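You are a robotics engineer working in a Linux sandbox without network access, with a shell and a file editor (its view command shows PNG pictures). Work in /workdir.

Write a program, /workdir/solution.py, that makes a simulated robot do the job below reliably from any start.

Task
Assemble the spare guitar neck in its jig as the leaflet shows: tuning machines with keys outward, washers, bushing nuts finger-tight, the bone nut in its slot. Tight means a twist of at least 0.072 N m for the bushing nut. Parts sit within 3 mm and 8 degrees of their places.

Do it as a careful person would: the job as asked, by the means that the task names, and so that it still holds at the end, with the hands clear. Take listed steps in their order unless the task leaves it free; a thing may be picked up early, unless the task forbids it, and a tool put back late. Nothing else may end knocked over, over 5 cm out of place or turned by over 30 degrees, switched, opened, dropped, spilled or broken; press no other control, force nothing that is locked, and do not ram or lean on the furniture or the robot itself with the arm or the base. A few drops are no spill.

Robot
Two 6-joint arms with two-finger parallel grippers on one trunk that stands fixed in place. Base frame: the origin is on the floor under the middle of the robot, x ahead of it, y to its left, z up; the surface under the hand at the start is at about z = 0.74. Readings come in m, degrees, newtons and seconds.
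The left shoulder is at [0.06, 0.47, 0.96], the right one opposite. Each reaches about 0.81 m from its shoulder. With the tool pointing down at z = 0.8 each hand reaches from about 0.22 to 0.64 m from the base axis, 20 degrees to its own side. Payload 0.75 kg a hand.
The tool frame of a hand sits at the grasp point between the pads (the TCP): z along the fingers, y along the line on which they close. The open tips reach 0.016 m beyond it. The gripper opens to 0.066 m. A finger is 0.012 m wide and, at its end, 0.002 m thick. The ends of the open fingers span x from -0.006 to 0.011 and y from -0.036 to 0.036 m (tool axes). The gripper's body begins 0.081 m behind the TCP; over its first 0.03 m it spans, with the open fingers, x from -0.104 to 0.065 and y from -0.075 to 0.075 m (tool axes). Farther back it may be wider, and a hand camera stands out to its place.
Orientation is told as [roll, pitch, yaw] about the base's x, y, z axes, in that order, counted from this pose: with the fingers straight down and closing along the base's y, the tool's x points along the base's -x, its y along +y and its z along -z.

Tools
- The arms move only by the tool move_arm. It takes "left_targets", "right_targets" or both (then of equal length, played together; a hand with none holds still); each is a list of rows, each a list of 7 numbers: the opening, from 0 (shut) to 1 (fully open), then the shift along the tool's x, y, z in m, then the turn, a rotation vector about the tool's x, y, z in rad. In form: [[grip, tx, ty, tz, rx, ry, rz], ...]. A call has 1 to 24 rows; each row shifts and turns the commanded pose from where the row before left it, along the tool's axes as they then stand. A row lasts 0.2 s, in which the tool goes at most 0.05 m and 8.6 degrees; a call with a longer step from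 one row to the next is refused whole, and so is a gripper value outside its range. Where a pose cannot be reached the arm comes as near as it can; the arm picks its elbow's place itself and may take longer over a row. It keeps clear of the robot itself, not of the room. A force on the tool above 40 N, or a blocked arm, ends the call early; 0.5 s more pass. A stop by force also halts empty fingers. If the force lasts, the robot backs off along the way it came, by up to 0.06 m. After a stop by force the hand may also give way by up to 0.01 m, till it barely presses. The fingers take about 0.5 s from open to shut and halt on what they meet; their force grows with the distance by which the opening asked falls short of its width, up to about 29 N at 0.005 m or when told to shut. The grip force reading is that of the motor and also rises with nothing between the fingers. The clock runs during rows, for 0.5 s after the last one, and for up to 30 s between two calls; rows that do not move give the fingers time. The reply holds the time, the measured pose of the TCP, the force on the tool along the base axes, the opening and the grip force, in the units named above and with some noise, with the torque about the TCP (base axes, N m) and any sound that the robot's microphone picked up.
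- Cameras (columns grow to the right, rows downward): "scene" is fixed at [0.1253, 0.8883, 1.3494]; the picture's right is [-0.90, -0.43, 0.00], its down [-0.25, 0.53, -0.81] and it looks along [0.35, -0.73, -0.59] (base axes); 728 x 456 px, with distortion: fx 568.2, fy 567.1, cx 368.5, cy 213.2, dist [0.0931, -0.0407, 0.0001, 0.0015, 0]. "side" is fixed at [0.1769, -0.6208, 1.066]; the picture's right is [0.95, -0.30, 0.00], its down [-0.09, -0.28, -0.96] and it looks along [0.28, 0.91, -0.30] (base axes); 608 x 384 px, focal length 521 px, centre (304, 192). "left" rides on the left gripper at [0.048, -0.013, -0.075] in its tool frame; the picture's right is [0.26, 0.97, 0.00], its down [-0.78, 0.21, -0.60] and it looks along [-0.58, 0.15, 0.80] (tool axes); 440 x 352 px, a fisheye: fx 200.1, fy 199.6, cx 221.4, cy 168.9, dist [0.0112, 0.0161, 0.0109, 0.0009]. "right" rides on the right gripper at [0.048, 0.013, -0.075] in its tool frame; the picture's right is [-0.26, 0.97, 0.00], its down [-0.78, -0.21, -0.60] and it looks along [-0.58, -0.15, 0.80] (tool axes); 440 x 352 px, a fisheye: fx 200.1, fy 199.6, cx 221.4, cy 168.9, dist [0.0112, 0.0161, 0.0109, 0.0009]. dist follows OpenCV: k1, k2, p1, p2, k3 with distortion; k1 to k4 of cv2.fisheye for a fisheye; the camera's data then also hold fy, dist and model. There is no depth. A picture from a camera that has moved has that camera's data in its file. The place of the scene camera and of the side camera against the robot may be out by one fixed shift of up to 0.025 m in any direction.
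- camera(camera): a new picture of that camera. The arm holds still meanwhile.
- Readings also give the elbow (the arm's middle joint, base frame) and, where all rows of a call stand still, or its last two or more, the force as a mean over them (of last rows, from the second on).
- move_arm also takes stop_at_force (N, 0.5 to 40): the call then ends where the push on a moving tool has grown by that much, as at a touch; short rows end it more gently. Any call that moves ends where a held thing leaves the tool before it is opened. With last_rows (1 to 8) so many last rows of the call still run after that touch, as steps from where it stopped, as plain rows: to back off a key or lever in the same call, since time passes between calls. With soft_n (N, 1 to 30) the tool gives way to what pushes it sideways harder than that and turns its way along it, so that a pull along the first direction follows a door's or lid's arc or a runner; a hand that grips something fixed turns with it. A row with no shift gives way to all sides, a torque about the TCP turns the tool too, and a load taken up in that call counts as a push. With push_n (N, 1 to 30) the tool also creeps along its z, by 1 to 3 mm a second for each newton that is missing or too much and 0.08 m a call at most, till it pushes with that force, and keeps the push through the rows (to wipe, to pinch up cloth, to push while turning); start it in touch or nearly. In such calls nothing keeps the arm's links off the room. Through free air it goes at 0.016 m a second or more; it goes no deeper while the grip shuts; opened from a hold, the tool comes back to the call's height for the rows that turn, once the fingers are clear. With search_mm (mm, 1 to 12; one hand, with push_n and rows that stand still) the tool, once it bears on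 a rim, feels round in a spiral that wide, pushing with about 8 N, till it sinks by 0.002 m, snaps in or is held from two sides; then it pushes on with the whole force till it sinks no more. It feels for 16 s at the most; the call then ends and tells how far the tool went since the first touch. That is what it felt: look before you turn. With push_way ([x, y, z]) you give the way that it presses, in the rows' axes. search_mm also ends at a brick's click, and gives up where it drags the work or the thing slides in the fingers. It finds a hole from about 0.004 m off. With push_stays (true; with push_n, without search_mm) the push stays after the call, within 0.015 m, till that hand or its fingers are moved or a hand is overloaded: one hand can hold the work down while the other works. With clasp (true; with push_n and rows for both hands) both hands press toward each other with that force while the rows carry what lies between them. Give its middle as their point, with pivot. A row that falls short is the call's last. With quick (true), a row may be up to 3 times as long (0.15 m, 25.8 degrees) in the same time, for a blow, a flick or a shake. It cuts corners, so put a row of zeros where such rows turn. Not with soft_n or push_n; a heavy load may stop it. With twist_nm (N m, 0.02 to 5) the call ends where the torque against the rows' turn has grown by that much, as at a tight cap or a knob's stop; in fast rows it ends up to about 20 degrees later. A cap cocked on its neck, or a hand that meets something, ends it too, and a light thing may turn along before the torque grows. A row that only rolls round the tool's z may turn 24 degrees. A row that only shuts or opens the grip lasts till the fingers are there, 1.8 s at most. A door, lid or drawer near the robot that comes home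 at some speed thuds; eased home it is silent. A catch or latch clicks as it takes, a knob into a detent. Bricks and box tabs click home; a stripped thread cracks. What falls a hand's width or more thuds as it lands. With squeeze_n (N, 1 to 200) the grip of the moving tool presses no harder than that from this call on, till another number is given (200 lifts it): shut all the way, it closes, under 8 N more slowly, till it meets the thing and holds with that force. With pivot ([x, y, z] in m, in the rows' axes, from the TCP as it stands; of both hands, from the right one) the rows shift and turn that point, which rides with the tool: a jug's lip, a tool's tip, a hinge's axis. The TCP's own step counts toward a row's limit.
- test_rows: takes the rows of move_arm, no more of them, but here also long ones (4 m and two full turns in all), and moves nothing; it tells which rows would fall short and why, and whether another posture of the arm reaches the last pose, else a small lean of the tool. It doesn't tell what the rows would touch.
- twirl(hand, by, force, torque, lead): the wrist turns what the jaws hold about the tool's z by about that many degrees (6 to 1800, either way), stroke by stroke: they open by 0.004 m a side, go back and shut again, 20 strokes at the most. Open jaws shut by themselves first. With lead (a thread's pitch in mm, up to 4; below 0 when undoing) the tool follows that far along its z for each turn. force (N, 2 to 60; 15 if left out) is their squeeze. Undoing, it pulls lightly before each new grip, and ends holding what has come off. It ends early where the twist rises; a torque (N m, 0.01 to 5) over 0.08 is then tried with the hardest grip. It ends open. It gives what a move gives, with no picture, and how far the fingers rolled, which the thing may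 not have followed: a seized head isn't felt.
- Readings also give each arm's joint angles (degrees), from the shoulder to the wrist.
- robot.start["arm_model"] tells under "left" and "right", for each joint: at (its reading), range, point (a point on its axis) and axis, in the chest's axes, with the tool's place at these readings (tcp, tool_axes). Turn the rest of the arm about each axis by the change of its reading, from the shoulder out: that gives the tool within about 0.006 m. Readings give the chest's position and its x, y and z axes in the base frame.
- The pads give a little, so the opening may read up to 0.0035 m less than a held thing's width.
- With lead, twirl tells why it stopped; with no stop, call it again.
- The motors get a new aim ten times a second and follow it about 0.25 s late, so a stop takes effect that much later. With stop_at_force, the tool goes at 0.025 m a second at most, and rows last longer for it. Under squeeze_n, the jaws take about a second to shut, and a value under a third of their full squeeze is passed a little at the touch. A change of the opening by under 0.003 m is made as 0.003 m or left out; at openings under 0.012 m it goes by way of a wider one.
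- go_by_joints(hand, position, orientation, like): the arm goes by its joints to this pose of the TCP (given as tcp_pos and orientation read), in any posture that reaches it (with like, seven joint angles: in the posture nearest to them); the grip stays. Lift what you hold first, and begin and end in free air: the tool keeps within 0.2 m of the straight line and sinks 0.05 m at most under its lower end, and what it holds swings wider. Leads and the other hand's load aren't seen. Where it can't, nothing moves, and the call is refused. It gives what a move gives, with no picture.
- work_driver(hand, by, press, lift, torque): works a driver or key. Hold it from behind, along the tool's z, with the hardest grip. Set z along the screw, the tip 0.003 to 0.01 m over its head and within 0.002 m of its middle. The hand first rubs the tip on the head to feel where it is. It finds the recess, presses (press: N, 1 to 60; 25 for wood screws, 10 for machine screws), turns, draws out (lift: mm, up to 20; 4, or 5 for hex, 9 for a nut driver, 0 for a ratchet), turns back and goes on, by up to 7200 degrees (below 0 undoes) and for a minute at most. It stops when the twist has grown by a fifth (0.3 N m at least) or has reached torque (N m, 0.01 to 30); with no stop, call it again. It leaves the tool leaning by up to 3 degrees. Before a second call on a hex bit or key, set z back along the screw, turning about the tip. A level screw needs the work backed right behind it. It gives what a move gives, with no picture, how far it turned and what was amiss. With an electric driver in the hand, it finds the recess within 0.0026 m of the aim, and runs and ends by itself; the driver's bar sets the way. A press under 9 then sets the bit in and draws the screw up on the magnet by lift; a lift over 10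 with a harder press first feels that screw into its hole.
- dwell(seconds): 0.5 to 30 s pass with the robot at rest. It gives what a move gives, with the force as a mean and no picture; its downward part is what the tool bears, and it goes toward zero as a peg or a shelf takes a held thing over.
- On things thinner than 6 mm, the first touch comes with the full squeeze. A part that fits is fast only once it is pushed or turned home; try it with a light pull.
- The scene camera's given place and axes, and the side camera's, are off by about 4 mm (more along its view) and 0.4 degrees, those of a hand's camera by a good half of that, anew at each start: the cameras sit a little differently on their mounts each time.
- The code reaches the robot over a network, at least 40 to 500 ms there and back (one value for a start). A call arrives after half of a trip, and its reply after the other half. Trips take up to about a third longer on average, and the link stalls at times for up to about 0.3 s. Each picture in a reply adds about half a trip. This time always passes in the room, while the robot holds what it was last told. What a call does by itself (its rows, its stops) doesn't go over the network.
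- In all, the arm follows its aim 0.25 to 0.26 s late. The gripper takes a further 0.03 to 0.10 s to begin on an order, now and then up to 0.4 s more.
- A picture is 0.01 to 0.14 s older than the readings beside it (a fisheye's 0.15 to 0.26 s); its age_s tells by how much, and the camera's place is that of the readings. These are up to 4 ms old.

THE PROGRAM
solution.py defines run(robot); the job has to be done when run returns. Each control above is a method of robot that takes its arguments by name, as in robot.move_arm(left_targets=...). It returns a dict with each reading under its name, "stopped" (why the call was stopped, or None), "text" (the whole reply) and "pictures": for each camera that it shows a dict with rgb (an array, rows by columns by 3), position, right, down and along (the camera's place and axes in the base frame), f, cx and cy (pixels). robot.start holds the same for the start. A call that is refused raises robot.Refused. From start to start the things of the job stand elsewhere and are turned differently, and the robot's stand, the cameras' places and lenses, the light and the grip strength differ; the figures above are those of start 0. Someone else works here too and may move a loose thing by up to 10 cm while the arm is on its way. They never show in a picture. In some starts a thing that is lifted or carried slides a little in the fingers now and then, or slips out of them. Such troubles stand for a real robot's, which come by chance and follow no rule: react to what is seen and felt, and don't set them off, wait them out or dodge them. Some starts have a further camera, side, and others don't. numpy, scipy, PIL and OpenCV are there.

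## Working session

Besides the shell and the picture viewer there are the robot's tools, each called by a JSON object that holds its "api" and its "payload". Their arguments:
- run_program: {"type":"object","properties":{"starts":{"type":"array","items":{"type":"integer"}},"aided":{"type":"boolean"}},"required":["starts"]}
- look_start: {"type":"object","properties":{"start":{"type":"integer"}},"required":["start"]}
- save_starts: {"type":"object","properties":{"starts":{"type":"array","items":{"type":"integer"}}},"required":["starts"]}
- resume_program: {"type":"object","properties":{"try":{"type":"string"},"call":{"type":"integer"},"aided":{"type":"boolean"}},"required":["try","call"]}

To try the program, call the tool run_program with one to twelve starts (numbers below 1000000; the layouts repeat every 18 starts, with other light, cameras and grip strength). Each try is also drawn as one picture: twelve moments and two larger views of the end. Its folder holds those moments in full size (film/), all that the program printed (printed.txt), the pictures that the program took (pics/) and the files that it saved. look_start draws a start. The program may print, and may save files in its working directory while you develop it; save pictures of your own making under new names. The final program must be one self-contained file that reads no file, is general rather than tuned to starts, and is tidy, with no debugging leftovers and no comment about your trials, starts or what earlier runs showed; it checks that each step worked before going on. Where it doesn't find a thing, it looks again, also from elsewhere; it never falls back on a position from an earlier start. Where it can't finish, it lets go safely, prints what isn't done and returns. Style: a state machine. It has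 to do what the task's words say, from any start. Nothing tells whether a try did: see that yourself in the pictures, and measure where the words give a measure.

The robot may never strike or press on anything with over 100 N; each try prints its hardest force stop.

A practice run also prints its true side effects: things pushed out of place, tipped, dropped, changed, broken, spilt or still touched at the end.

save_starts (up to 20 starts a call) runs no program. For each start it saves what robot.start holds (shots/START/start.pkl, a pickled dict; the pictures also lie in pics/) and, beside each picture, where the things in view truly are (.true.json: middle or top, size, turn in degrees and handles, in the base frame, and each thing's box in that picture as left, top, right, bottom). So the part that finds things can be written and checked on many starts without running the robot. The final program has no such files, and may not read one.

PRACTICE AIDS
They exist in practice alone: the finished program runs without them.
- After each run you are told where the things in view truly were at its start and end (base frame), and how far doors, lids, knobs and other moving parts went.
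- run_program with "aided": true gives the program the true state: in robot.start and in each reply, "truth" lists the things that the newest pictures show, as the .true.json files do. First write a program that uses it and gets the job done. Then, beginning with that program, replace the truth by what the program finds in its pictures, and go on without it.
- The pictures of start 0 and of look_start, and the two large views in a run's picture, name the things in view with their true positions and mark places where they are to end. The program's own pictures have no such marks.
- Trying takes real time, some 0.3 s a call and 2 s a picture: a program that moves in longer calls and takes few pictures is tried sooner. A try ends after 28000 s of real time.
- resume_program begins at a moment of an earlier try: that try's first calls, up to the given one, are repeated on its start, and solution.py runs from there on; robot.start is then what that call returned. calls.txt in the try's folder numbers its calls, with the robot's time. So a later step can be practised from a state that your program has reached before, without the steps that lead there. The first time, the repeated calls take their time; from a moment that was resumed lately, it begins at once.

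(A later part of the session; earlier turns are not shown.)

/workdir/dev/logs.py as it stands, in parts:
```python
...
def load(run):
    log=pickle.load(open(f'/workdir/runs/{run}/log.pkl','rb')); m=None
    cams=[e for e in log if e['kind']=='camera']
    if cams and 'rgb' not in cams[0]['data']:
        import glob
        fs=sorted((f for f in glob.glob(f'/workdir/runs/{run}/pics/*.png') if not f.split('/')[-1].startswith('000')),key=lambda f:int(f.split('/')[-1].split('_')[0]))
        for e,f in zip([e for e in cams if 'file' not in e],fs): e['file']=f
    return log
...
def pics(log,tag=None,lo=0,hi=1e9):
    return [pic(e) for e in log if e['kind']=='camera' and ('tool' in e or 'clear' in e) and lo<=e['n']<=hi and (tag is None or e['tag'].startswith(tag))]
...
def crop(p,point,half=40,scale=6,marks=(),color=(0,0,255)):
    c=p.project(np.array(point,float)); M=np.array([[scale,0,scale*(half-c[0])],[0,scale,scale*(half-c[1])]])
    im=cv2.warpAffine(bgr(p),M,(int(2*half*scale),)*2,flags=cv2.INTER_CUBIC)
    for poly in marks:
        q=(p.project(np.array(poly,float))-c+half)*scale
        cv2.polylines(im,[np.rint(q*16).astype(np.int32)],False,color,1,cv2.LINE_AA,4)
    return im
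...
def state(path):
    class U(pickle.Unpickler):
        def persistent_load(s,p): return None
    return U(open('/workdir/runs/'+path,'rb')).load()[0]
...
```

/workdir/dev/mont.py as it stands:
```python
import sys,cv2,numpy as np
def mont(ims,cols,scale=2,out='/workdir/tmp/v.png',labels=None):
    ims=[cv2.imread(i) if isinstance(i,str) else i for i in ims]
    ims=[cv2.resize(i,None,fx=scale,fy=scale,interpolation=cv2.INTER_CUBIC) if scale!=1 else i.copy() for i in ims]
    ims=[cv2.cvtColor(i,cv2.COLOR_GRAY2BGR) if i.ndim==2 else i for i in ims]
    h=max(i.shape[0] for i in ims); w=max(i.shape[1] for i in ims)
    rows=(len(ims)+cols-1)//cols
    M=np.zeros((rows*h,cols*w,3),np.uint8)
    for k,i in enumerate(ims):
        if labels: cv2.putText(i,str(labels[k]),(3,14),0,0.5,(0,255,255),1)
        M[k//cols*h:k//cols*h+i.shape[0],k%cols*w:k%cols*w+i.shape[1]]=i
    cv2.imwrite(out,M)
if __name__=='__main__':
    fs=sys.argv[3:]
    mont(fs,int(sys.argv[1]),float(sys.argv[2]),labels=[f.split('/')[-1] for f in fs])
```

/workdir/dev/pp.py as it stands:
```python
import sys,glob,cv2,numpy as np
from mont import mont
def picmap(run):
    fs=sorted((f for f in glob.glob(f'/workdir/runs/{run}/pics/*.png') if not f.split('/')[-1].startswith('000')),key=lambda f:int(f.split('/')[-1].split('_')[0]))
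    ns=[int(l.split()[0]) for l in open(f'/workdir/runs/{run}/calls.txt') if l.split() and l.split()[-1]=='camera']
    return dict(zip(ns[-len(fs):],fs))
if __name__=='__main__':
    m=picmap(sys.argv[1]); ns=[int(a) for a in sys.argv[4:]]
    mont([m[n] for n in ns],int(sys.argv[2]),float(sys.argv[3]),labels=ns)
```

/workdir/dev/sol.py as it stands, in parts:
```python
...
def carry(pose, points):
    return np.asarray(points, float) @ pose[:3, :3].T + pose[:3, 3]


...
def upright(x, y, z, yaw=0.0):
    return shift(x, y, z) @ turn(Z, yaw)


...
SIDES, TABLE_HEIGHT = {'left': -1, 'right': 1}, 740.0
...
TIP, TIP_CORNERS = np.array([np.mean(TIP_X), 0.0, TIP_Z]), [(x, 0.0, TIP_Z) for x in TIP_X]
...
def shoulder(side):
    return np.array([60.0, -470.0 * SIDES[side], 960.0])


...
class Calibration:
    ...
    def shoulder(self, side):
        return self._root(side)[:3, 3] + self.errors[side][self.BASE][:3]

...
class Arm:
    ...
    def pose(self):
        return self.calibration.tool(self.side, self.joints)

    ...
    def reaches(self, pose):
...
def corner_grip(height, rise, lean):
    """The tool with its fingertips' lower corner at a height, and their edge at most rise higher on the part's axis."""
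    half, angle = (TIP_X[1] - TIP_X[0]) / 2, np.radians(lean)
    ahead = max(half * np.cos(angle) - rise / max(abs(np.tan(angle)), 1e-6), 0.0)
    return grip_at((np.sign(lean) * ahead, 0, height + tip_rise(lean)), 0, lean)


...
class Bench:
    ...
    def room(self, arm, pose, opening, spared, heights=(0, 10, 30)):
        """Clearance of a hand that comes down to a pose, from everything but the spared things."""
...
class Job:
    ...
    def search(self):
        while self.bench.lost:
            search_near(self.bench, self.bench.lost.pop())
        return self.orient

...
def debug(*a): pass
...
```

```bash
cd /workdir && ls runs | tr '\n' ' '; cat dev/mock.py dev/data.py; cat > tmp/a2.py <<'E'
import glob,re,collections
L=collections.defaultdict(list)
for f in sorted(glob.glob('/workdir/runs/05*_start*/debug.txt')):
    s=int(f.split('start')[1].split('/')[0]); lines=[l for l in open(f) if ' found ' in l]
    if not lines: continue
    n0=lines[0].split()[0]
    L[s%18]=[(f.split('/')[-2],[l.split(' ',2)[2].strip() for l in lines if l.split()[0]==n0])]
for k in sorted(L):
    run,ls=L[k][0]; print('==',k,run)
    for kind in('bushing nut','washer','tuning machine'):
        o=[]
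        for l in ls:
            if l.startswith(kind):
                v=re.findall(r'-?\d+\.?\d*',l); o.append('(%d,%d,%d%s)'%(float(v[0]),float(v[1]),float(v[2]),'' if v[3]=='0' else ' t'+v[3]))
        print('  ',kind[:3],len(o),' '.join(o))
E
python3 tmp/a2.py
```

```text
002_start0 004_start0 005_start0 005_start20 006_start0 006_start20 007_start0 008_start0 008_start13 008_start23 009_start0 010_start0 011_start0 012_start0 013_start0 014_start0 014_start23 015_start0 016_start0 016_start23 017_start23 018_start0 018_start23 019_start0 020_start0 021_start0 022_start0 023_start0 024_start0 025_start0 026_start0 027_start0 028_start0 029_start0 030_start0 031_start0 032_start0 033_start0 034_start0 035_start0 036_start1 036_start10 036_start5 037_start0 038_start0 039_start0 039_start1 039_start2 040_start0 041_start0 042_start0 043_start0 044_start0 045_start0 046_start0 047_start0 048_start11 048_start23 048_start3 048_start7 049_start116 049_start154 049_start174 049_start193 049_start212 049_start231 049_start269 049_start56 049_start76 049_start96 050_start0 050_start11 050_start13 050_start23 051_start0 051_start11 051_start13 051_start23 052_start1 052_start11 052_start12 052_start13 052_start14 052_start2 052_start3 052_start4 052_start5 052_start8 053_start11 054_start11 055_start11 056_start0 056_start1 056_start10 056_start12 056_start13 056_start15 056_start2 056_start3 056_start4 056_start6 056_start7 056_start9 057_start18 057_start19 057_start22 057_start23 057_start24 057_start25 057_start26 057_start27 057_start29 057_start30 057_start31 057_start32 """Kinematic mock: checks control flow and planning on the recorded surveys."""
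from cands import *
import sol,time,traceback,copy,multiprocessing as mp
cv2.setNumThreads(1)
class Refused(Exception): pass
class Fake:
    Refused=Refused
    def __init__(s,b,log):
        s.b=b; s.cmd={a.side:forward(a.side,a.joints) for a in b.arms}; s.w={k:66. for k in SIDES}; s.n=0; s.t=0; s.worst=[]
        for a in b.arms: a.command=s.cmd[a.side].copy(); a.robot=s; a.friction.terms*=0; a.friction.learn=lambda *a:None; a.load=None; a.held=np.eye(4); a.width=0
    def reply(s):
        r=dict(stopped=None); s.n+=1
        for k,c in s.cmd.items():
            r[k+'_tcp_pos']=c[:3,3]/1000; r[k+'_orientation']=Rotation.from_matrix(c[:3,:3]@DOWN[:3,:3].T).as_euler('xyz',degrees=True); r[k+'_gripper_width']=s.w[k]/1000; r[k+'_joint angles']=[0]*7
        return r
    def move_arm(s,**kw):
        for a in s.b.arms:
            k=a.side
            for row in kw.get(k+'_targets',[]):
                assert norm(row[1:4])<.05 and norm(row[4:])<.15 and 0<=row[0]<=1,row
                s.cmd[k]=s.cmd[k]@nudge(np.eye(4),np.r_[1000*np.array(row[1:4]),row[4:]]); s.t+=.2
                j=backward(k,s.cmd[k]); over=np.degrees(np.maximum(JOINT_RANGE[:,0]-j,j-JOINT_RANGE[:,1]))
                if over.max()>4: s.worst.append((STATE[0],k,int(over.argmax()),round(over.max())))
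                if row[0]>0: s.w[k]=66*row[0]
                elif a.load is None:
                    tip=carry(a.pose,TIP); p=min(s.b.parts,key=lambda p:norm(p.centre-tip))
                    s.w[k]=44 if norm(p.centre-tip)>25 else 10.4 if isinstance(p,Nut) else np.mean(p.grip(inverse(p.pose)@a.pose))
        s.t+=.8
        return s.reply()
    def go_by_joints(s,hand,position,orientation,like):
        s.cmd[hand]=read_pose({hand+'_tcp_pos':position,hand+'_orientation':orientation},hand); s.t+=1; return s.reply()
STATE=['']
def job(r):
    r,seed=(r.split(':')+[''])[:2]
    b0,P,T=dataset(r); f=f'tmp/mock_{r}.pkl'; b=b0
    b.located=list(b.bodies); fresh(b); b.lost=[]; b.phantoms=[]; b.failures=[]; b.handy=[]; b.oriented=list(b.arms); b.random=np.random.default_rng(0); b.whim=0
    for body in b.bodies: body.corners=np.concatenate([np.r_[p.lower,p.upper] for p in body.solids])
    out=[]; sol.debug=lambda *a: out.append(' '.join(str(np.round(x) if isinstance(x,np.ndarray) else x) for x in a)) if a[0] in('fetch','TROUBLE') else None
    locate_table(b,P)
    if os.path.exists(f): b.parts=pickle.load(open(f,'rb'))
    else: find_parts(b,P,False); pickle.dump(b.parts,open(f,'wb'))
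    if seed:
        R=np.random.default_rng(int(seed)); b.parts=[p for p in b.parts if isinstance(p,(Washer,Bone))]; r+='_'+seed
        while b.missing(Machine):
            p=Machine(upright(R.uniform(-195,-50),R.uniform(-130,605),0,R.uniform(0,360)))
            if b.free_room(p,p.pose)>-1 and clearance(carry(p.pose,p.corners),12,b.parts)>0: b.parts.append(p)
        while b.missing(Nut):
            pose=upright(R.uniform(-207,91),R.uniform(-204,416),0,R.uniform(0,60)); pose[2,3]=surface(pose[:3,3],[b.board])
            p=Nut(pose@Nut.POSTURES[int(R.random()<.15)][0])
            if b.free_room(p,shift(z=2.1)@p.pose)>-0.5 and clearance(carry(p.pose,p.corners),8,b.parts)>0: b.parts.append(p)
    line=r[4:]+' found '+str([len(b.known(k)) for k in KINDS])+' inverted %d'%sum(astray(p.pose) for p in b.parts)
    for i in range(b.missing(Nut)): b.parts.append(Nut(upright(88,130+60*i,0)))
    for i in range(b.missing(Washer)): b.parts.append(Washer(upright(-100,-200+30*i,0)))
    b.robot=Fake(b,None)
    class Pic: fits={b.neck:(100,100)}
    Bench.look=lambda s,arm:Pic
    sol.fit_outline=lambda pictures,outline,pose,*a,**k:(pose,1.2); sol.recognise=lambda *a:[]; sol.shaded_right=lambda *a:True
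    sol.nut_height=lambda *a:NUT_HOME; real=sol.twist_nut
    def tw(arm,poses,flats,stepwise): return real(arm,poses,flats,False)[0],True
    sol.twist_nut=tw
    sol.survey=lambda *a:None; sol.search_near=lambda *a:None
    def ms(j): STATE[0]=j.state and j.state.__name__
    sol.milestone=ms
    j=Job.__new__(Job); j.bench=b; j.state=j.machines; j.surveys,j.troubles,j.fewest_left=1,0,np.inf; j.PATIENCE=1; t0=time.time()
    sol.print=lambda *a:None
    try: j.run()
    except Exception: out.append('TROUBLE '+traceback.format_exc(limit=-3))
    sol.twist_nut=real
    open(f'tmp/mock_{r}.txt','w').write('\n'.join(out)+'\n')
    w={}
    for e in b.robot.worst: w[e[:3]]=max(w.get(e[:3],0),e[3])
    print(line,'left',len(j.left_to_do()),'picks',sum(o[0]=='f' for o in out),'cpu',round(time.time()-t0),'t',round(b.robot.t),w,[o for o in out if o[0]=='T'][:1],[(p.NAME[:2],*p.pose[:2,3].round().tolist(),round(heading(p.pose)),round(tilt_of(p.pose))) for p in b.parts if not p.done][:4] if len(j.left_to_do()) else '',flush=True)
if __name__=='__main__':
    with mp.Pool(2,maxtasksperchild=1) as p: p.map(job,sys.argv[1:] or RUNS,1)
from logs import *
import glob,os
RUNS=[os.path.basename(d) for d in sorted(glob.glob('/workdir/runs/048_*')+glob.glob('/workdir/runs/049_*'))]
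def truths(log):
    W=true_world(log); out={}
    for e in log:
        for t in e.get('reply',{}).get('truth') or []: out[(t['name'],tuple(t['centre']))]=dict(t,pose=W(t))
    return list(out.values())
def dataset(run):
    log=load(run); b=state(run+'/'+os.path.basename(glob.glob(f'/workdir/runs/{run}/state_*')[0]))
    b.neck_seated=False
    P=[p for p in pics(log) if p.e['opening']>40]
    for p in P: p.joints,p.opening=p.e['joints'],p.e['opening']
    return b,P,truths(log)
== 0 057_start18
   bus 6 (-166,-154,0) (-72,19,0) (-163,59,7) (-152,465,0) (66,166,12 t180) (87,280,0)
   was 6 (-142,100,7) (-114,68,16) (-134,141,7) (-154,-4,7) (-114,32,16) (-114,-40,16)
   tun 6 (-112,509,0) (-74,229,0) (-128,421,0) (-184,288,0) (-98,589,0) (-174,373,0)
== 1 057_start19
   bus 6 (-145,226,0) (-50,274,0) (62,121,0) (-59,308,0) (-92,190,12 t180) (64,22,12 t180)
   was 6 (-140,-46,7) (-145,13,7) (-136,112,7) (-100,-1,7) (-110,153,7) (-141,69,7)
   tun 6 (-124,367,0) (-59,520,0) (-174,392,0) (-95,440,0) (-162,291,0) (-158,519,0)
== 2 056_start2
   bus 6 (-153,-145,0) (-57,-4,0) (-64,-119,0) (62,372,0) (-64,37,0) (53,81,0)
   was 6 (-139,33,7) (-137,-16,7) (-146,113,7) (-125,150,7) (-100,90,7) (-141,67,7)
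   tun 6 (-54,159,0) (-54,360,0) (-110,278,0) (-151,195,0) (-151,420,0) (-160,485,0)
== 3 056_start3
   bus 6 (-74,-9,0) (-162,84,7) (-114,-142,0) (-88,306,0) (-169,324,0) (-59,-81,0)
   was 6 (-113,32,16) (-114,103,16) (-142,138,7) (-128,67,7) (-124,-38,12 t35) (-114,-4,16)
   tun 6 (-73,62,0) (-107,354,0) (-142,562,0) (-103,263,0) (-190,275,0) (-85,422,0)
== 4 057_start22
   bus 6 (-13,-137,0) (-164,-101,7) (54,137,0) (-169,195,0) (-74,416,12 t180) (-70,55,0)
   was 6 (-114,103,16) (-143,30,7) (-128,-2,7) (-131,139,7) (-149,68,12 t35) (-148,-38,12 t35)
   tun 6 (-103,595,0) (-75,355,0) (-160,267,0) (-157,321,0) (-75,502,0) (-75,188,0)
== 5 057_start23
   bus 5 (-148,-103,7) (51,135,0) (-65,28,0) (29,-108,0) (-71,177,0)
   was 6 (-138,113,7) (-135,38,7) (-133,152,7) (-101,82,7) (-131,1,7) (-143,-36,7)
   tun 6 (-55,353,0) (-160,499,0) (-147,371,0) (-108,230,0) (-101,605,0) (-189,252,0)
== 6 057_start24
   bus 6 (-146,34,7) (-15,-104,0) (39,-148,0) (-57,291,12 t180) (90,114,0) (88,248,0)
   was 6 (-114,32,16) (-114,68,16) (-143,100,7) (-128,0,7) (-148,139,12 t35) (-114,-39,16)
   tun 6 (-180,256,0) (-121,240,0) (-144,424,0) (-98,305,0) (-160,495,0) (-71,385,0)
== 7 057_start25
   bus 5 (-143,-29,7) (-170,373,0) (-45,-97,0) (51,184,0) (-54,297,0)
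   was 6 (-142,28,7) (-142,110,7) (-139,144,7) (-100,-36,7) (-103,102,12 t35) (-114,-4,16)
   tun 6 (-53,47,0) (-108,278,0) (-115,551,0) (-112,394,0) (-81,470,0) (-72,548,0)
== 8 057_start26
   bus 6 (-76,105,0) (-67,70,0) (71,243,0) (69,372,0) (-72,218,0) (53,78,0)
   was 6 (-149,114,7) (-146,76,7) (-132,34,7) (-146,-21,7) (-101,-33,7) (-114,68,16)
   tun 6 (-133,509,0) (-150,236,0) (-78,263,0) (-83,560,0) (-162,295,0) (-162,427,0)
== 9 057_start27
   bus 6 (-142,158,7) (-191,230,0) (-94,282,0) (51,156,0) (-131,216,0) (-63,48,12 t180)
   was 5 (-134,117,7) (-114,68,16) (-128,29,7) (-104,153,7) (-114,-40,16)
   tun 6 (-141,466,0) (-79,230,0) (-85,380,0) (-96,551,0) (-165,420,0) (-112,2,7)
== 10 056_start10
   bus 6 (-66,35,0) (-89,-168,0) (-33,-132,0) (49,71,0) (-126,307,0) (61,327,0)
   was 6 (-137,-37,7) (-128,-2,7) (-129,117,7) (-128,34,7) (-101,150,7) (-140,79,7)
   tun 6 (-113,499,0) (-145,556,0) (-54,240,0) (-77,305,0) (-67,497,0) (-107,379,0)
== 11 057_start29
   bus 6 (-206,181,0) (72,319,0) (-48,186,0) (-107,201,12 t180) (-190,197,12 t180) (-46,-203,12 t180)
   was 6 (-114,103,16) (-114,32,16) (-138,0,7) (-143,146,7) (-99,-40,7) (-143,69,7)
   tun 6 (-75,140,0) (-153,238,0) (-84,339,0) (-75,505,0) (-124,552,0) (-171,341,0)
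== 12 057_start30
   bus 6 (-57,-20,0) (-61,26,0) (-96,217,0) (-144,233,0) (70,388,0) (77,111,0)
   was 6 (-133,118,7) (-140,-43,7) (-139,67,7) (-110,153,7) (-125,33,12 t35) (-114,-3,16)
   tun 6 (-55,148,0) (-136,468,0) (-107,290,0) (-185,354,0) (-173,587,0) (-101,524,0)
== 13 057_start31
   bus 6 (-113,218,0) (-191,11,0) (-142,-164,0) (-101,262,0) (-72,169,12 t180) (67,283,12 t180)
   was 6 (-141,69,7) (-114,31,16) (-140,-42,7) (-114,-4,16) (-103,144,12 t35) (-114,104,16)
   tun 6 (-55,-6,0) (-113,447,0) (-139,267,0) (-57,416,0) (-188,367,0) (-159,511,0)
== 14 057_start32
   bus 6 (-171,168,7) (-112,244,0) (-140,-139,0) (-171,-177,0) (69,348,12 t180) (178,230,0)
   was 6 (-139,114,7) (-126,151,7) (-137,-40,7) (-137,-1,7) (-128,71,7) (-103,31,12 t35)
   tun 6 (-68,195,0) (-152,509,0) (-180,377,0) (-78,499,0) (-140,284,0) (-77,354,0)
== 15 056_start15
   bus 6 (-188,138,0) (-68,28,0) (51,340,0) (-68,88,0) (52,79,0) (51,296,0)
   was 6 (-101,-31,7) (-137,146,7) (-114,104,16) (-150,81,7) (-139,41,7) (-104,0,12 t35)
   tun 6 (-117,374,0) (-159,463,0) (-121,580,0) (-163,324,0) (-92,218,0) (-103,315,0)
```

```bash
cd /workdir && cat > tmp/a1.py <<'E'
from logs import *
job=state('057_start19/state_64.pkl'); b=job.bench
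n=[p for p in b.parts if isinstance(p,Nut) and abs(p.pose[0,3]-64.4)<2 and p.pose[1,3]<50][0]
print([b.calibration.shoulder(s) for s in SIDES])
for h in (3,7,9):
 for op in (18,13):
  res=[]
  for lean in range(20,61,2):
    for yaw in range(-120,121,5):
        T=upright(*n.pose[:2,3],0,yaw)@corner_grip(h,2.0,lean)
        for arm in b.arms:
            if arm.reaches(T): res.append((round(b.room(arm,T,op,[n]),1),arm.side,yaw,lean,round(b.room(arm,T,op,[n,b.neck]),1)))
  print(h,op,sorted(res)[::-1][:4], max(res,key=lambda r:r[4]))
E
dev/py tmp/a1.py | tail -50; dev/py dev/pp.py 057_start19 3 1 $(grep camera runs/057_start19/calls.txt | awk '$1>20 && $1<64 {print $1}' | head -6 | tr '\n' ' ')
```

```text
[array([-453.62,  498.13,  222.56]), array([-456.73, -448.1 ,  221.58])]
3 18 [(np.float64(-3.5), 'right', 30, 36, np.float64(-3.5)), (np.float64(-3.5), 'left', -30, 36, np.float64(-3.5)), (np.float64(-3.8), 'right', 30, 38, np.float64(-3.8)), (np.float64(-3.8), 'right', 25, 38, np.float64(-3.8))] (np.float64(-3.5), 'left', -30, 36, np.float64(-3.5))
3 13 [(np.float64(-2.7), 'left', -45, 34, np.float64(-2.7)), (np.float64(-3.1), 'right', 55, 36, np.float64(-3.1)), (np.float64(-3.1), 'right', 50, 36, np.float64(-3.1)), (np.float64(-3.1), 'right', 45, 36, np.float64(-3.1))] (np.float64(-2.7), 'left', -45, 34, np.float64(-2.7))
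7 18 [(np.float64(-1.7), 'right', 40, 34, np.float64(-1.7)), (np.float64(-1.7), 'right', 35, 34, np.float64(-1.7)), (np.float64(-1.7), 'left', -35, 34, np.float64(-1.7)), (np.float64(-1.7), 'left', -40, 34, np.float64(-1.7))] (np.float64(-2.4), 'left', -50, 34, np.float64(-1.7))
7 13 [(np.float64(-1.3), 'right', 20, 40, np.float64(-1.3)), (np.float64(-1.3), 'left', -20, 40, np.float64(-1.3)), (np.float64(-1.6), 'right', 20, 42, np.float64(-1.6)), (np.float64(-1.6), 'left', -20, 42, np.float64(-1.6))] (np.float64(-1.3), 'left', -20, 40, np.float64(-1.3))
9 18 [(np.float64(0.3), 'left', -35, 34, np.float64(0.3)), (np.float64(0.0), 'right', 35, 34, np.float64(0.3)), (np.float64(-0.2), 'right', 35, 36, np.float64(-0.2)), (np.float64(-0.2), 'right', 30, 36, np.float64(-0.2))] (np.float64(-0.4), 'left', -40, 34, np.float64(0.3))
9 13 [(np.float64(0.3), 'right', 40, 34, np.float64(0.3)), (np.float64(0.3), 'right', 35, 34, np.float64(0.3)), (np.float64(0.3), 'left', -35, 34, np.float64(0.3)), (np.float64(0.3), 'left', -40, 34, np.float64(0.3))] (np.float64(-0.4), 'left', -50, 34, np.float64(0.3))
```

View /workdir/tmp/v.png

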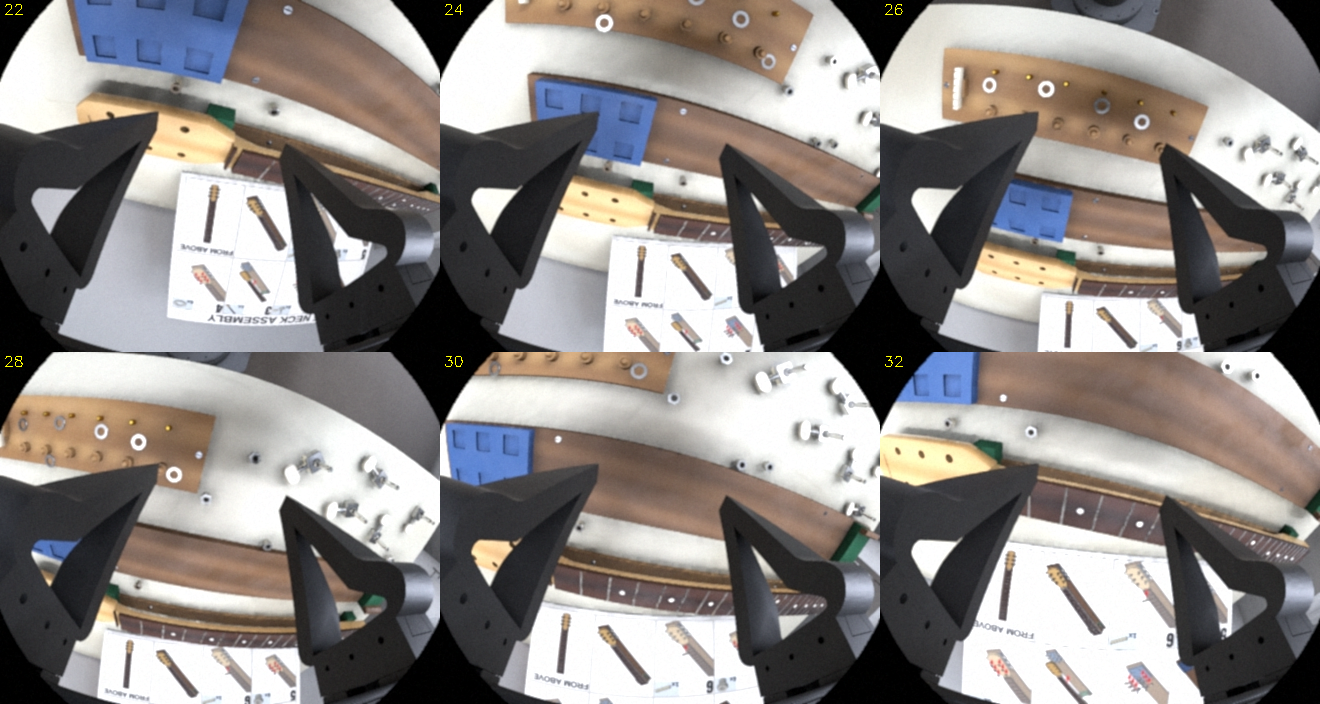

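```bash
cd /workdir && awk '$1+0>=768 && $1+0<=900' runs/057_start32/debug.txt | cut -c1-200; cat tmp/k.py; dev/py tmp/k.py 057_start32 858 874
```

```text
768 == state (6, 'nuts', 0) t=1296
768 fetch bushing nut [178.8 230.3  -0. ] 0 (23.0, 0.0) left 36 None
770 sight bushing nut [-0.8 -0.1  0.   0.   0.  -1.5] 1.53
770 rivals [(147, 0), (133, 180), (82, 90)]
772 sight bushing nut [-1.4 -0.3  0.  -0.   0.   1.2] 1.43
788 landed [0.  0.4 0.1]
789 picked [ 0.1 -0.3  0. ] 9.7
791 in hand [ 0.1 -0.1  0.1  0.  -0.   0. ] 158 163
793 in hand [-0.  -0.3 -0.1 -0.  -0.   0. ] 183 185
797 over (-0.8, 0.6) [0.6 0.5 1.9] [ 2.6 -1.   0. ]
800 in hand [-0. -0. -0. -0. -0. -0.] 179 178
804 over (-0.8, 1.3) [0.2 1.5 2.5] [ 1.5 -0.5  0.1]
807 in hand [-0.  0. -0.  0.  0.  0.] 178 177
811 over (-1.6, 0.8) [-1.5  0.9  2. ] [-0.1 -0.1 -1.8]
814 in hand [-1.2 -0.  -0.1  0.   5.2  0. ] 185 185
820 over (-0.6, 0) [-0.4 -1.1  2.1] [ 1.5 -1.8 -0.2]
823 in hand [ 0. -0.  0.  0. -0. -0.] 186 186
827 over (0.3, 0.8) [0.9 1.2 1.6] [ 2.6 -0.  -0.2]
830 in hand [-0. -0. -0.  0. -0.  0.] 179 179
834 over (-1.8, -0.4) [-1.6  0.2  1.8] [-0.4 -0.4 -1.9]
837 in hand [-0.9  0.  -0.1 -0.   4.1 -0. ] 171 171
843 over (-0.6, -1) [-0.5 -1.8  1.3] [ 1.1 -2.7 -0.4]
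846 in hand [-0.   0.2 -0.   0.   0.   0. ] 171 171
850 over (-0.6, 2.2) [-0.7  2.3  1.6] [ 0.6  0.2 -1.5]
853 in hand [-4.3 -0.2  1.2  0.  20.4 -0. ] 138 138
859 over (-2.6, 1.4) [-2.8  1.7  1.5] [ 0.1  1.9 -0.6]
862 in hand [ 0.  -0.  -0.2  0.   0.  -0. ] 144 112
866 over (1.2, 1.6) [1.5 2.1 2.2] [ 1.6  1.4 -5.8]
866 TROUBLE nuts Refused('row 1 steps farther than a row can; nothing moved')
866 == state (6, 'recover', 1) t=1381
871 TROUBLE recover Stopped('stopped in row 2 (left hand): the force on the tool passed its limit at 46 N (the readings are from after the stop); the commanded pose is now the measured one')
871 == state (6, 'recover', 2) t=1390
876 == state (6, 'search', 2) t=1396
881 height -10.2 -1 54
881 tighten (23.0, 0.0) right 22
888 TROUBLE nuts Trouble('a bushing nut has missed its post')
888 == state (6, 'recover', 3) t=1419
893 == state (6, 'search', 3) t=1425
897 found bushing nut [31.7 47.7 49.5] 90 81
897 == state (6, 'orient', 3) t=1431
897 fetch bushing nut [-171.7  168.3    7.7] 0 (-23.0, 40.0) left 16 None
900 sight bushing nut [0.5 0.  0.  0.  0.  4.5] 1.87
900 rivals [(181, 0), (118, 180), (95, 90)]
from logs import *
import sys
log=load(sys.argv[1])
for e in log:
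    if int(sys.argv[2])<=e.get('n',-1)<=int(sys.argv[3]):
        s=e.get('side') or 'left'; r=e['reply']
        print(e['n'],e['kind'],'t=%.1f'%e['clock'],s,[len(v) for k,v in e['args'].items() if k.endswith('targets')],carry(e.get('tool',e['pose']),TIP).round(1) if 'pose' in e else '',r.get(s+'_gripper_width'),r.get(s+'_gripper_force'),r.get(s+'_ft_force'),[l for l in (e.get('text') or '').split('\n') if 'sound' in l or 'stopped' in l])
858 go_by_joints t=1374.2 left [] [28.1 -3.4 72.3] 0.0097 33.4 [-9.3, 9.6, 5.7] []
859 move_arm t=1374.9 left [1] [29.  -3.  71.5] 0.0097 33.4 [-8.0, 5.6, 4.0] []
860 go_by_joints t=1376.3 left [] [25.7 -2.  81.3] 0.0097 33.4 [8.8, -10.1, -5.3] []
861 move_arm t=1377.0 left [1] [25.6 -2.  81.5] 0.0097 33.4 [7.3, -10.0, -4.5] []
862 camera t=1377.0 left [] [25.6 -1.8 81.6] None None None []
863 go_by_joints t=1378.3 left [] [29.8 -3.5 74.5] 0.0097 33.2 [-9.4, 8.9, 2.7] []
864 move_arm t=1379.1 left [1] [30.  -3.8 74.7] 0.0097 33.6 [-8.4, 8.7, 2.1] []
865 go_by_joints t=1380.1 left [] [29.7 -4.3 66.5] 0.0097 32.8 [-10.5, 8.4, 2.7] []
866 move_arm t=1380.8 left [1] [29.8 -4.5 66.5] 0.0097 32.9 [-9.7, 8.2, 2.4] []
867 move_arm t=1381.9 left [2] [29.9 -4.4 66.5] 0.0097 33.3 [-8.6, 7.8, 2.1] []
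868 move_arm t=1383.7 left [3] [29.5 -4.9 66.5] 0.0257 0.0 [1.4, -2.8, -0.6] []
869 move_arm t=1388.8 left [24]  0.025 0.0 [-23.9, 16.5, 3.3] []
870 move_arm t=1389.7 left [24]  0.0257 0.1 [6.4, -6.9, 2.5] ['stopped in row 2 (left hand): the force on the tool passed its limit at 46 N (the readings are from after the stop); the commanded pose is now the measured one']
871 go_by_joints t=1390.5 left [] [-54.3  29.9  35.4] 0.0257 0.0 [-2.2, 2.1, -1.6] []
872 move_arm t=1391.5 left [2] [-54.3  29.8  35.6] 0.0257 0.1 [-2.2, 3.2, -1.0] []
873 go_by_joints t=1392.3 left [] [-54.2  29.8  35.7] 0.0257 0.0 [-2.2, 2.5, -1.3] []
874 move_arm t=1393.4 left [3] [-54.2  29.7  35.8] 0.0257 0.1 [-1.9, 1.3, -1.4] []
```

```bash
cd /workdir && cat > tmp/a3.py <<'E'
from logs import *
log=load('057_start32')
P=pics(log,None,790,882)
ims=[]
for p in P:
    c=carry(p.e['tool'],TIP)
    ims.append(crop(p,c,45,3.5))
mont(ims,5,1,labels=[p.n for p in P])
E
dev/py tmp/a3.py; grep -h " over " runs/057_start*/debug.txt | awk '{print $3,$4}' | sort | uniq -c | sort -rn
```

```text
    115 (-0.8, 0.6)
      6 (-0.8, 1.3)
      1 (1.2, 1.6)
      1 (0.3, 0.8)
      1 (-2.6, 1.4)
      1 (-1.8, -0.4)
      1 (-1.6, 0.8)
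      1 (-0.6, 2.2)
      1 (-0.6, 0)
      1 (-0.6, -1)
```

View /workdir/tmp/v.png

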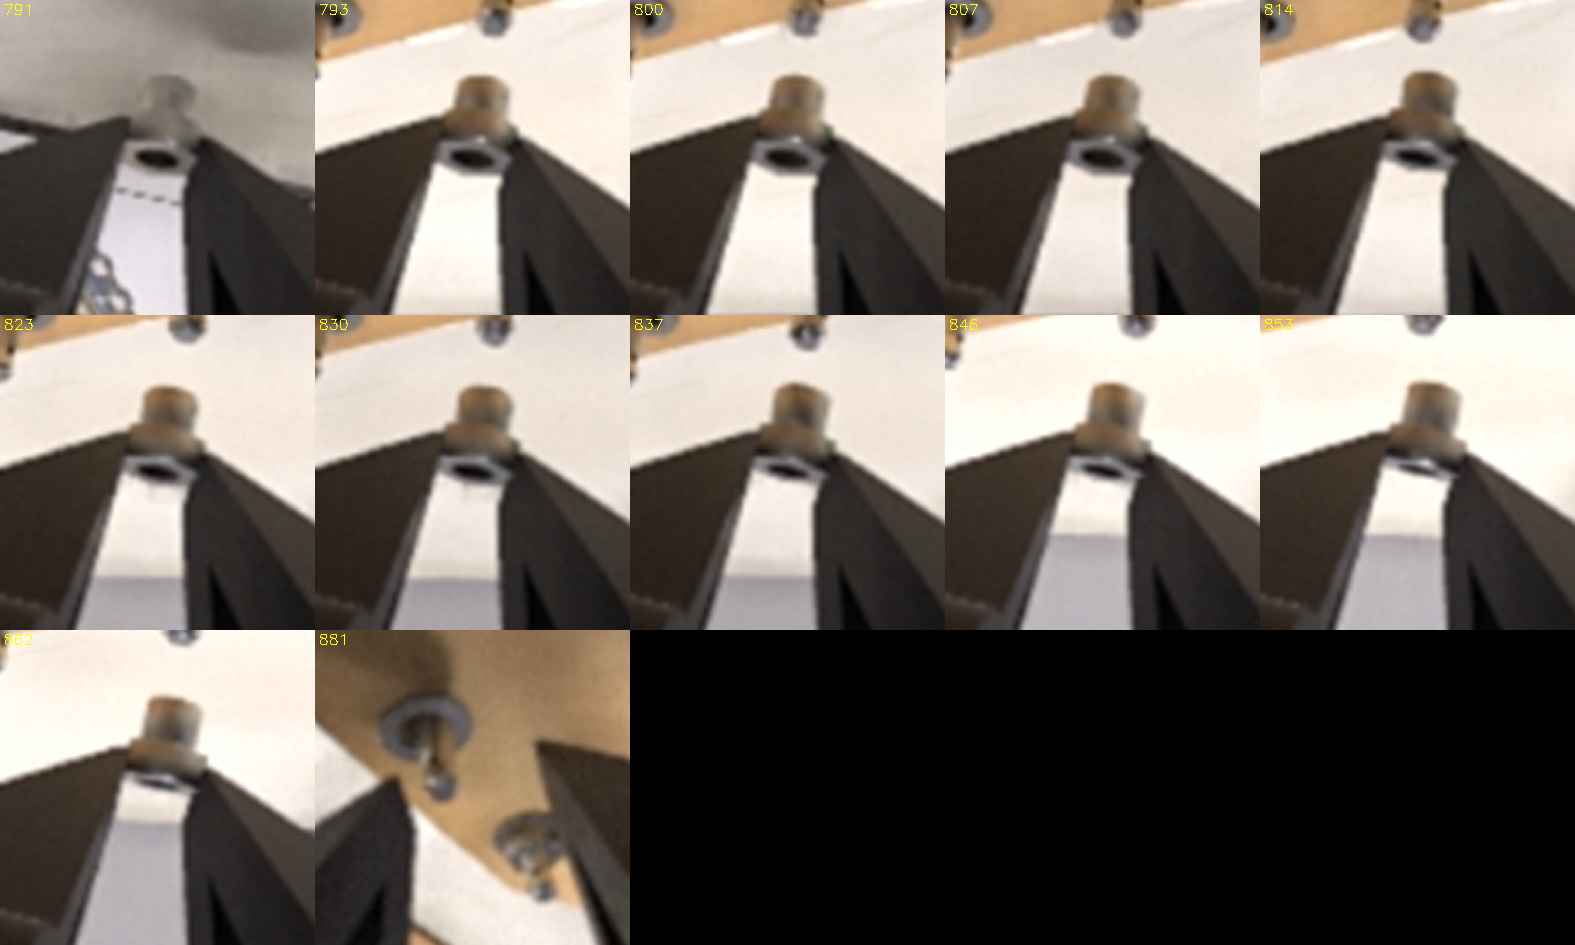

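```bash
cd /workdir && cat > tmp/a4.py <<'E'
import glob,re,collections
T=collections.defaultdict(list)
for f in sorted(glob.glob('/workdir/runs/05[2-7]*_start*/debug.txt')):
    cur=None
    for l in open(f):
        w=l.split()
        if w[1]=='fetch' and w[2]!='aside':
            m=re.search(r'(left|right) (-?\d+) ',l); cur=[w[2],m.group(1),int(m.group(2)),[]]; T[tuple(cur[:3])].append(cur[3])
        if w[1]=='over' and cur: cur[3].append([float(x) for x in re.findall(r'-?\d+\.?\d*',l)[3:]])
for k in sorted(T):
    n=[len(a) for a in T[k] if a]
    if n: print(k,n, [a[0][:2] for a in T[k] if len(a)>1])
E
python3 tmp/a4.py; for s in 23 24; do echo == $s; grep -E "fetch|TROUBLE|put down|machine \(|seat|found" runs/057_start$s/debug.txt | awk '$1>64' | cut -c1-140 | head -75; done
```

```text
('bushing', 'left', 12) [2, 1, 1, 1, 1, 1, 1] [[-1.4, -0.4]]
('bushing', 'left', 16) [1, 1, 1] []
('bushing', 'left', 20) [1, 1, 1, 1, 1] []
('bushing', 'left', 24) [4, 1, 1, 1, 1, 1, 1, 1, 1, 1, 1, 2, 1] [[-0.8, -0.6], [-0.9, 0.9]]
('bushing', 'left', 28) [2, 2, 2, 2] [[-0.1, 1.9], [-1.4, -0.8], [-0.9, 1.0], [-0.3, 0.7]]
('bushing', 'left', 32) [1, 1, 1, 1, 1, 1] []
('bushing', 'left', 36) [7, 1, 2, 10] [[-0.1, -1.1], [-0.6, 1.8], [0.6, 0.5]]
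('bushing', 'right', 0) [1, 1, 1, 1, 1, 1, 1] []
('bushing', 'right', 4) [1, 1, 1, 1, 1, 1, 2, 1, 1, 1] [[-1.2, -0.1]]
('bushing', 'right', 12) [4, 1, 1, 1, 1, 1] [[-1.5, 0.4]]
('bushing', 'right', 16) [1, 1, 1, 1, 1] []
('bushing', 'right', 20) [4, 1] [[-1.1, 0.4]]
('bushing', 'right', 24) [1, 1, 1] []
('bushing', 'right', 28) [1] []
('bushing', 'right', 32) [1] []
('washer', 'left', -15) [1, 1, 1, 1] []
('washer', 'left', -11) [1, 1] []
('washer', 'left', 0) [1, 1, 1, 1, 1, 1, 1, 1, 1, 1, 1, 1, 1, 1, 1, 1, 1, 1, 1, 1, 1, 1, 1, 1] []
('washer', 'left', 1) [1, 1] []
('washer', 'left', 20) [1] []
('washer', 'left', 24) [1] []
('washer', 'right', -19) [1, 1] []
('washer', 'right', -15) [1, 1] []
('washer', 'right', 0) [1, 1, 1, 1, 1, 1, 1, 1, 1, 1, 1, 1, 1, 1, 1, 1, 1, 1, 1, 1, 1, 1, 1, 1, 1, 1, 1, 1, 1, 1, 1, 1, 1, 1, 1, 1, 1, 1, 1, 1, 1, 1, 1, 1, 1, 1, 1, 1, 1] []
('washer', 'right', 8) [1, 1, 1, 1] []
('washer', 'right', 12) [1] []
('washer', 'right', 20) [1, 1, 1, 1, 1, 1, 1] []
== 23
65 found tuning machine [-55.3 353.4   0. ] 0 120
65 found tuning machine [-160.3  499.7   -0. ] 0 119
65 found tuning machine [-147.2  371.1    0. ] 0 108
65 found tuning machine [-108.2  230.7   -0. ] 0 107
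65 found tuning machine [-101.5  605.1   -0. ] 0 95
65 found tuning machine [-189.  252.   -0.] 0 89
65 found washer [-138.5  113.4    7.7] 0 200
65 found washer [-135.8   38.2    7.7] 0 188
65 found bushing nut [-148.2 -103.9    7.7] 0 180
65 found washer [-133.1  152.1    7.7] 0 179
65 found washer [-101.1   82.5    7.7] 0 177
65 found bushing nut [ 51.8 135.    0. ] 0 177
65 found washer [-131.3    1.3    7.7] 0 172
65 found washer [-143.7  -36.5    7.7] 0 158
65 found bushing nut [-65.9  28.1  -0. ] 0 152
65 found bushing nut [  29.1 -108.2    0. ] 0 147
65 found bushing nut [-71.7 177.4   0. ] 0 139
65 found bone nut [-135.   -77.8   15.3] 0 122
65 fetch aside bushing nut [ 51.8 135.    0. ] 0 left 16 [-66. 140.] 16
85 put down [-65.5 138.6   0.9] 1 [ 0.4 -1.3  0.9]
87 fetch aside bushing nut [-65.9  28.1  -0. ] 0 right 0 [-66.  92.] 0
107 put down [-65.4  91.9  -0. ] 0 [ 0.6 -0.2 -0. ]
109 fetch tuning machine [-189.  252.   -0.] 0 (23.0, 40.0) right -16 None
138 seat [-0.   0.5 -1.2] 0.1 0.1
142 machine (23.0, 40.0) [-1.1  0.5 -0. ] 4.3 0.2
142 fetch tuning machine [-101.5  605.1   -0. ] 0 (23.0, 0.0) left 8 [-66.  68.]
167 put down [-66.1  67.6   0.2] 0 [-0.1 -0.4  0.2]
169 fetch tuning machine [-66.1  67.6   0. ] 0 (23.0, 0.0) right -8 None
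193 seat [-0.6  0.2 -0.3] 0.3 -0.0
197 machine (23.0, 0.0) [-0.6 -0.8 -0. ] 3.5 1.2
197 fetch tuning machine [-160.3  499.7   -0. ] 0 (23.0, -40.0) left -8 [-66.  68.]
219 put down [-66.8  67.6   0.3] 0 [-0.8 -0.4  0.3]
221 fetch tuning machine [-66.8  67.6   0. ] 0 (23.0, -40.0) right -8 None
245 seat [-0.   0.6 -0.7] 0.2 -0.3
249 machine (23.0, -40.0) [-1.  -0.9 -0.2] 2.3 2.1
249 fetch tuning machine [-147.2  371.1    0. ] 0 (-23.0, 40.0) left -8 [-66.  68.]
268 put down [-67.4  67.   -0.4] 0 [-1.4 -1.  -0.4]
270 fetch tuning machine [-67.4  67.    0. ] 0 (-23.0, 40.0) right 8 None
293 seat [-0.2 -0.7 -0.4] 0.3 0.1
297 machine (-23.0, 40.0) [-0.1 -0.6  0.6] 2.1 -0.6
297 fetch tuning machine [-55.3 353.4   0. ] 0 (-23.0, 0.0) left -12 [-66.  68.]
323 put down [-66.1  67.    1.3] 0 [-0.2 -0.8  1.3]
325 fetch tuning machine [-66.1  67.1   0. ] 0 (-23.0, 0.0) right -8 None
330 fetch tuning machine [-108.2  230.7   -0. ] 0 (-23.0, 0.0) left 0 [-66. 212.]
351 put down [-66.5 211.8  -0.3] 0 [-0.5 -0.2 -0.3]
353 fetch tuning machine [-66.5 211.7   0. ] 0 (-23.0, 0.0) right 24 None
376 seat [-1.9 -0.3 -0.9] 0.5 -0.3
380 machine (-23.0, 0.0) [ 0.2 -0.4 -0.4] 3.0 -1.2
380 fetch aside washer [-101.1   82.5    7.7] 0 right 0 [-66. 116.] 0
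404 put down [-65.6 115.9  -0.5] 0 [ 0.4 -0.1 -0.7]
406 fetch aside bushing nut [-65.4  91.8   0. ] 0 right 0 [-66.  92.] 0
431 put down [-64.6  92.4  -0.1] 0 [ 1.4  0.4 -0.1]
433 fetch aside bushing nut [-64.6  92.4   0. ] 0 right 0 [-66.  92.] 0
452 put down [-64.9  91.6   0. ] 0 [ 1.1 -0.5  0. ]
454 fetch aside bushing nut [-64.9  91.5   0. ] 0 right 0 [-66.  92.] 0
473 put down [-65.2  91.9  -0.8] 0 [ 0.8 -0.1 -0.8]
475 fetch aside bushing nut [-65.2  91.9   0. ] 0 right 0 [-66.  92.] 0
494 put down [-65.   91.9  -0.1] 0 [ 1.  -0.1 -0.1]
496 fetch aside bushing nut [-65.1  91.9   0. ] 0 right 0 [-66.  92.] 0
521 put down [-64.8  91.6   1. ] 0 [ 1.2 -0.5  1. ]
523 TROUBLE machines Trouble('no tuning machine can be brought to its place')
532 found tuning machine [-69.7  58.3  -0. ] 0 100
532 fetch tuning machine [-69.7  58.3  -0. ] 0 (-23.0, -40.0) right -12 None
553 seat [-0.2 -0.3  0.2] 0.3 -0.2
557 machine (-23.0, -40.0) [-0.5 -0.8  0.3] 3.2 -0.5
565 machine (23.0, -40.0) [-0.8  0.5 -0.4] 0.7 -0.1
565 machine (-23.0, 40.0) [0. 0. 0.] 0.0 0.0
565 machine (-23.0, 0.0) [-0.4 -0.4  0. ] 1.0 -1.1
565 machine (23.0, 0.0) [-0.5  0.  -0.1] 2.7 0.8
565 machine (23.0, 40.0) [-1.  -0.3  0.3] 4.2 1.7
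565 machine (-23.0, -40.0) [-0.2  0.1 -0.4] 1.7 -1.8
565 TROUBLE neck Trouble('a tuning machine does not stand flat in its pocket')
571 found tuning machine [-27.1  41.7  31.8] 90 70
571 found bushing nut [-66.4  51.6   5.2] 90 87
571 fetch aside tuning machine [-27.1  41.7  31.8] 90 left -36 [-67. 212.] 48
== 24
68 found tuning machine [-180.7  256.6    0. ] 0 110
68 found tuning machine [-121.9  240.    -0. ] 0 107
68 found tuning machine [-144.1  424.2    0. ] 0 102
68 found tuning machine [-98.7 305.3  -0. ] 0 96
68 found tuning machine [-160.2  495.5    0. ] 0 91
68 found tuning machine [-71.9 385.5   0. ] 0 90
68 found washer [-114.3   32.3   16. ] 0 203
68 found washer [-114.3   68.2   16. ] 0 200
68 found washer [-143.4  100.9    7.7] 0 194
68 found washer [-128.9    0.1    7.7] 0 191
68 found bushing nut [-146.3   34.3    7.7] 0 178
68 found washer [-148.2  139.9   12.3] 35 142
68 found bushing nut [ -15.7 -104.9   -0. ] 0 123
68 found bushing nut [  39.7 -148.8    0. ] 0 122
68 found bushing nut [-57.4 291.7  12. ] 180 120
68 found bone nut [-135.1  -77.7   15.3] 0 120
68 found bushing nut [ 90.6 114.   -0. ] 0 98
68 found washer [-114.4  -39.7   16. ] 0 95
68 found bushing nut [ 88.5 248.7  -0. ] 0 87
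68 fetch tuning machine [-180.7  256.6    0. ] 0 (23.0, 40.0) left -32 None
90 seat [-0.2  0.2  0.5] 0.2 -0.0
94 machine (23.0, 40.0) [-0.7  0.3 -0.2] 3.7 -0.3
94 fetch tuning machine [-160.2  495.5    0. ] 0 (23.0, 0.0) left -8 [-66.  68.]
120 put down [-67.1  66.6  -0.1] 0 [-1.1 -1.4 -0.1]
122 fetch tuning machine [-67.1  66.6   0. ] 0 (23.0, 0.0) right 32 None
150 seat [-2.9  0.7  0.4] 0.3 0.1
154 machine (23.0, 0.0) [0.3 0.6 0.2] 6.6 -0.6
162 machine (23.0, 40.0) [-0.6 -0.2 -0.4] 0.8 0.8
162 machine (23.0, 0.0) [ 0.5 -0.2  0. ] 6.1 0.9
162 fetch tuning machine [-144.1  424.2    0. ] 0 (23.0, -40.0) left -8 [-66.  68.]
181 put down [-65.7  67.5  -0.3] 0 [ 0.3 -0.5 -0.3]
183 fetch tuning machine [-65.7  67.5   0. ] 0 (23.0, -40.0) right 20 None
207 seat [-0.7  0.6  0. ] 0.1 -0.2
211 machine (23.0, -40.0) [-0.7  0.4 -0.5] 3.5 -0.5
211 fetch tuning machine [-98.7 305.3  -0. ] 0 (-23.0, 40.0) left 20 None
233 seat [-0.7  0.8  0.6] 0.1 -0.3
237 machine (-23.0, 40.0) [-0.7  0.1  0. ] 1.9 -1.7
237 fetch tuning machine [-121.9  240.    -0. ] 0 (-23.0, 0.0) left 40 None
261 seat [-4.6 -1.   2.5] 0.8 0.2
271 seat [-1.4  0.3 -0.6] 0.4 0.0
275 machine (-23.0, 0.0) [0.2 0.2 0.2] 0.4 -0.4
275 fetch tuning machine [-71.9 385.5   0. ] 0 (-23.0, -40.0) left -4 [-66.  92.]
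295 put down [-66.9  91.2  -0.4] 0 [-0.9 -0.8 -0.4]
297 fetch tuning machine [-66.9  91.2   0. ] 0 (-23.0, -40.0) right -24 None
322 seat [-0.8 -0.6 -0.9] 0.2 -0.2
326 machine (-23.0, -40.0) [-0.3 -0.5 -0.6] 2.5 -0.7
335 machine (23.0, 40.0) [-0.4 -0.2 -0.5] 0.1 0.6
335 machine (-23.0, 0.0) [-0.7 -0.5 -0.7] 2.1 -1.2
335 machine (23.0, -40.0) [-0.7 -0.5 -0.2] 2.7 0.0
335 machine (-23.0, 40.0) [-0.4  0.5 -0.7] 3.0 -1.8
335 machine (23.0, 0.0) [ 0.1 -0.1  0.4] 5.7 0.9
335 machine (-23.0, -40.0) [-0.7 -0.6 -0.4] 1.2 0.7
335 TROUBLE neck Trouble('a tuning machine does not stand flat in its pocket')
337 fetch aside tuning machine [23.1 -0.1 19.8] 6 right 23 [ -66. -100.] 23
355 put down [ -65.7 -101.2   -2. ] 1 [ 0.3 -1.2 -2.1]
357 fetch aside tuning machine [ -65.7 -101.2    0. ] 0 right 0 [ -66. -100.] 0
375 put down [ -65.3 -100.2   -1.3] 0 [ 0.7 -0.2 -1.3]
377 fetch aside tuning machine [ -65.3 -100.2    0. ] 0 right 0 [ -66. -100.] 0
394 put down [ -66.  -100.2   -1.2] 0 [ 0.  -0.2 -1.2]
396 fetch aside tuning machine [ -66.  -100.2    0. ] 0 right 8 [ -66. -100.] 8
413 put down [ -65.3 -100.4   -1. ] 0 [ 0.7 -0.4 -1. ]
415 fetch aside tuning machine [ -65.3 -100.4    0. ] 0 right 0 [ -66. -100.] 0
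432 put down [ -65.5 -100.4   -1.6] 0 [ 0.6 -0.4 -1.6]
434 fetch aside tuning machine [ -65.4 -100.4    0. ] 0 right 4 [ -66. -100.] 4
451 put down [ -65.7 -100.6   -1. ] 0 [ 0.3 -0.7 -1. ]
453 TROUBLE machines Trouble('no tuning machine can be brought to its place')
462 found tuning machine [ -64.7 -100.     0. ] 0 119
462 fetch aside tuning machine [ -64.7 -100.     0. ] 0 right -4 [ -66. -100.] -4
479 put down [ -65.6 -100.9   -0.6] 0 [ 0.4 -0.9 -0.6]
481 fetch aside tuning machine [ -65.6 -100.9    0. ] 0 right 0 [ -66. -100.] 0
498 put down [ -65.7 -100.4   -0.8] 0 [ 0.3 -0.4 -0.8]
500 fetch aside tuning machine [ -65.7 -100.4    0. ] 0 right 0 [ -66. -100.] 0
517 put down [ -65.8 -100.5   -1. ] 0 [ 0.2 -0.5 -1. ]
519 fetch aside tuning machine [ -65.8 -100.5    0. ] 0 right -12 [ -66. -100.] -12
536 put down [ -66.  -100.8   -1.3] 0 [ 0.  -0.8 -1.3]
```

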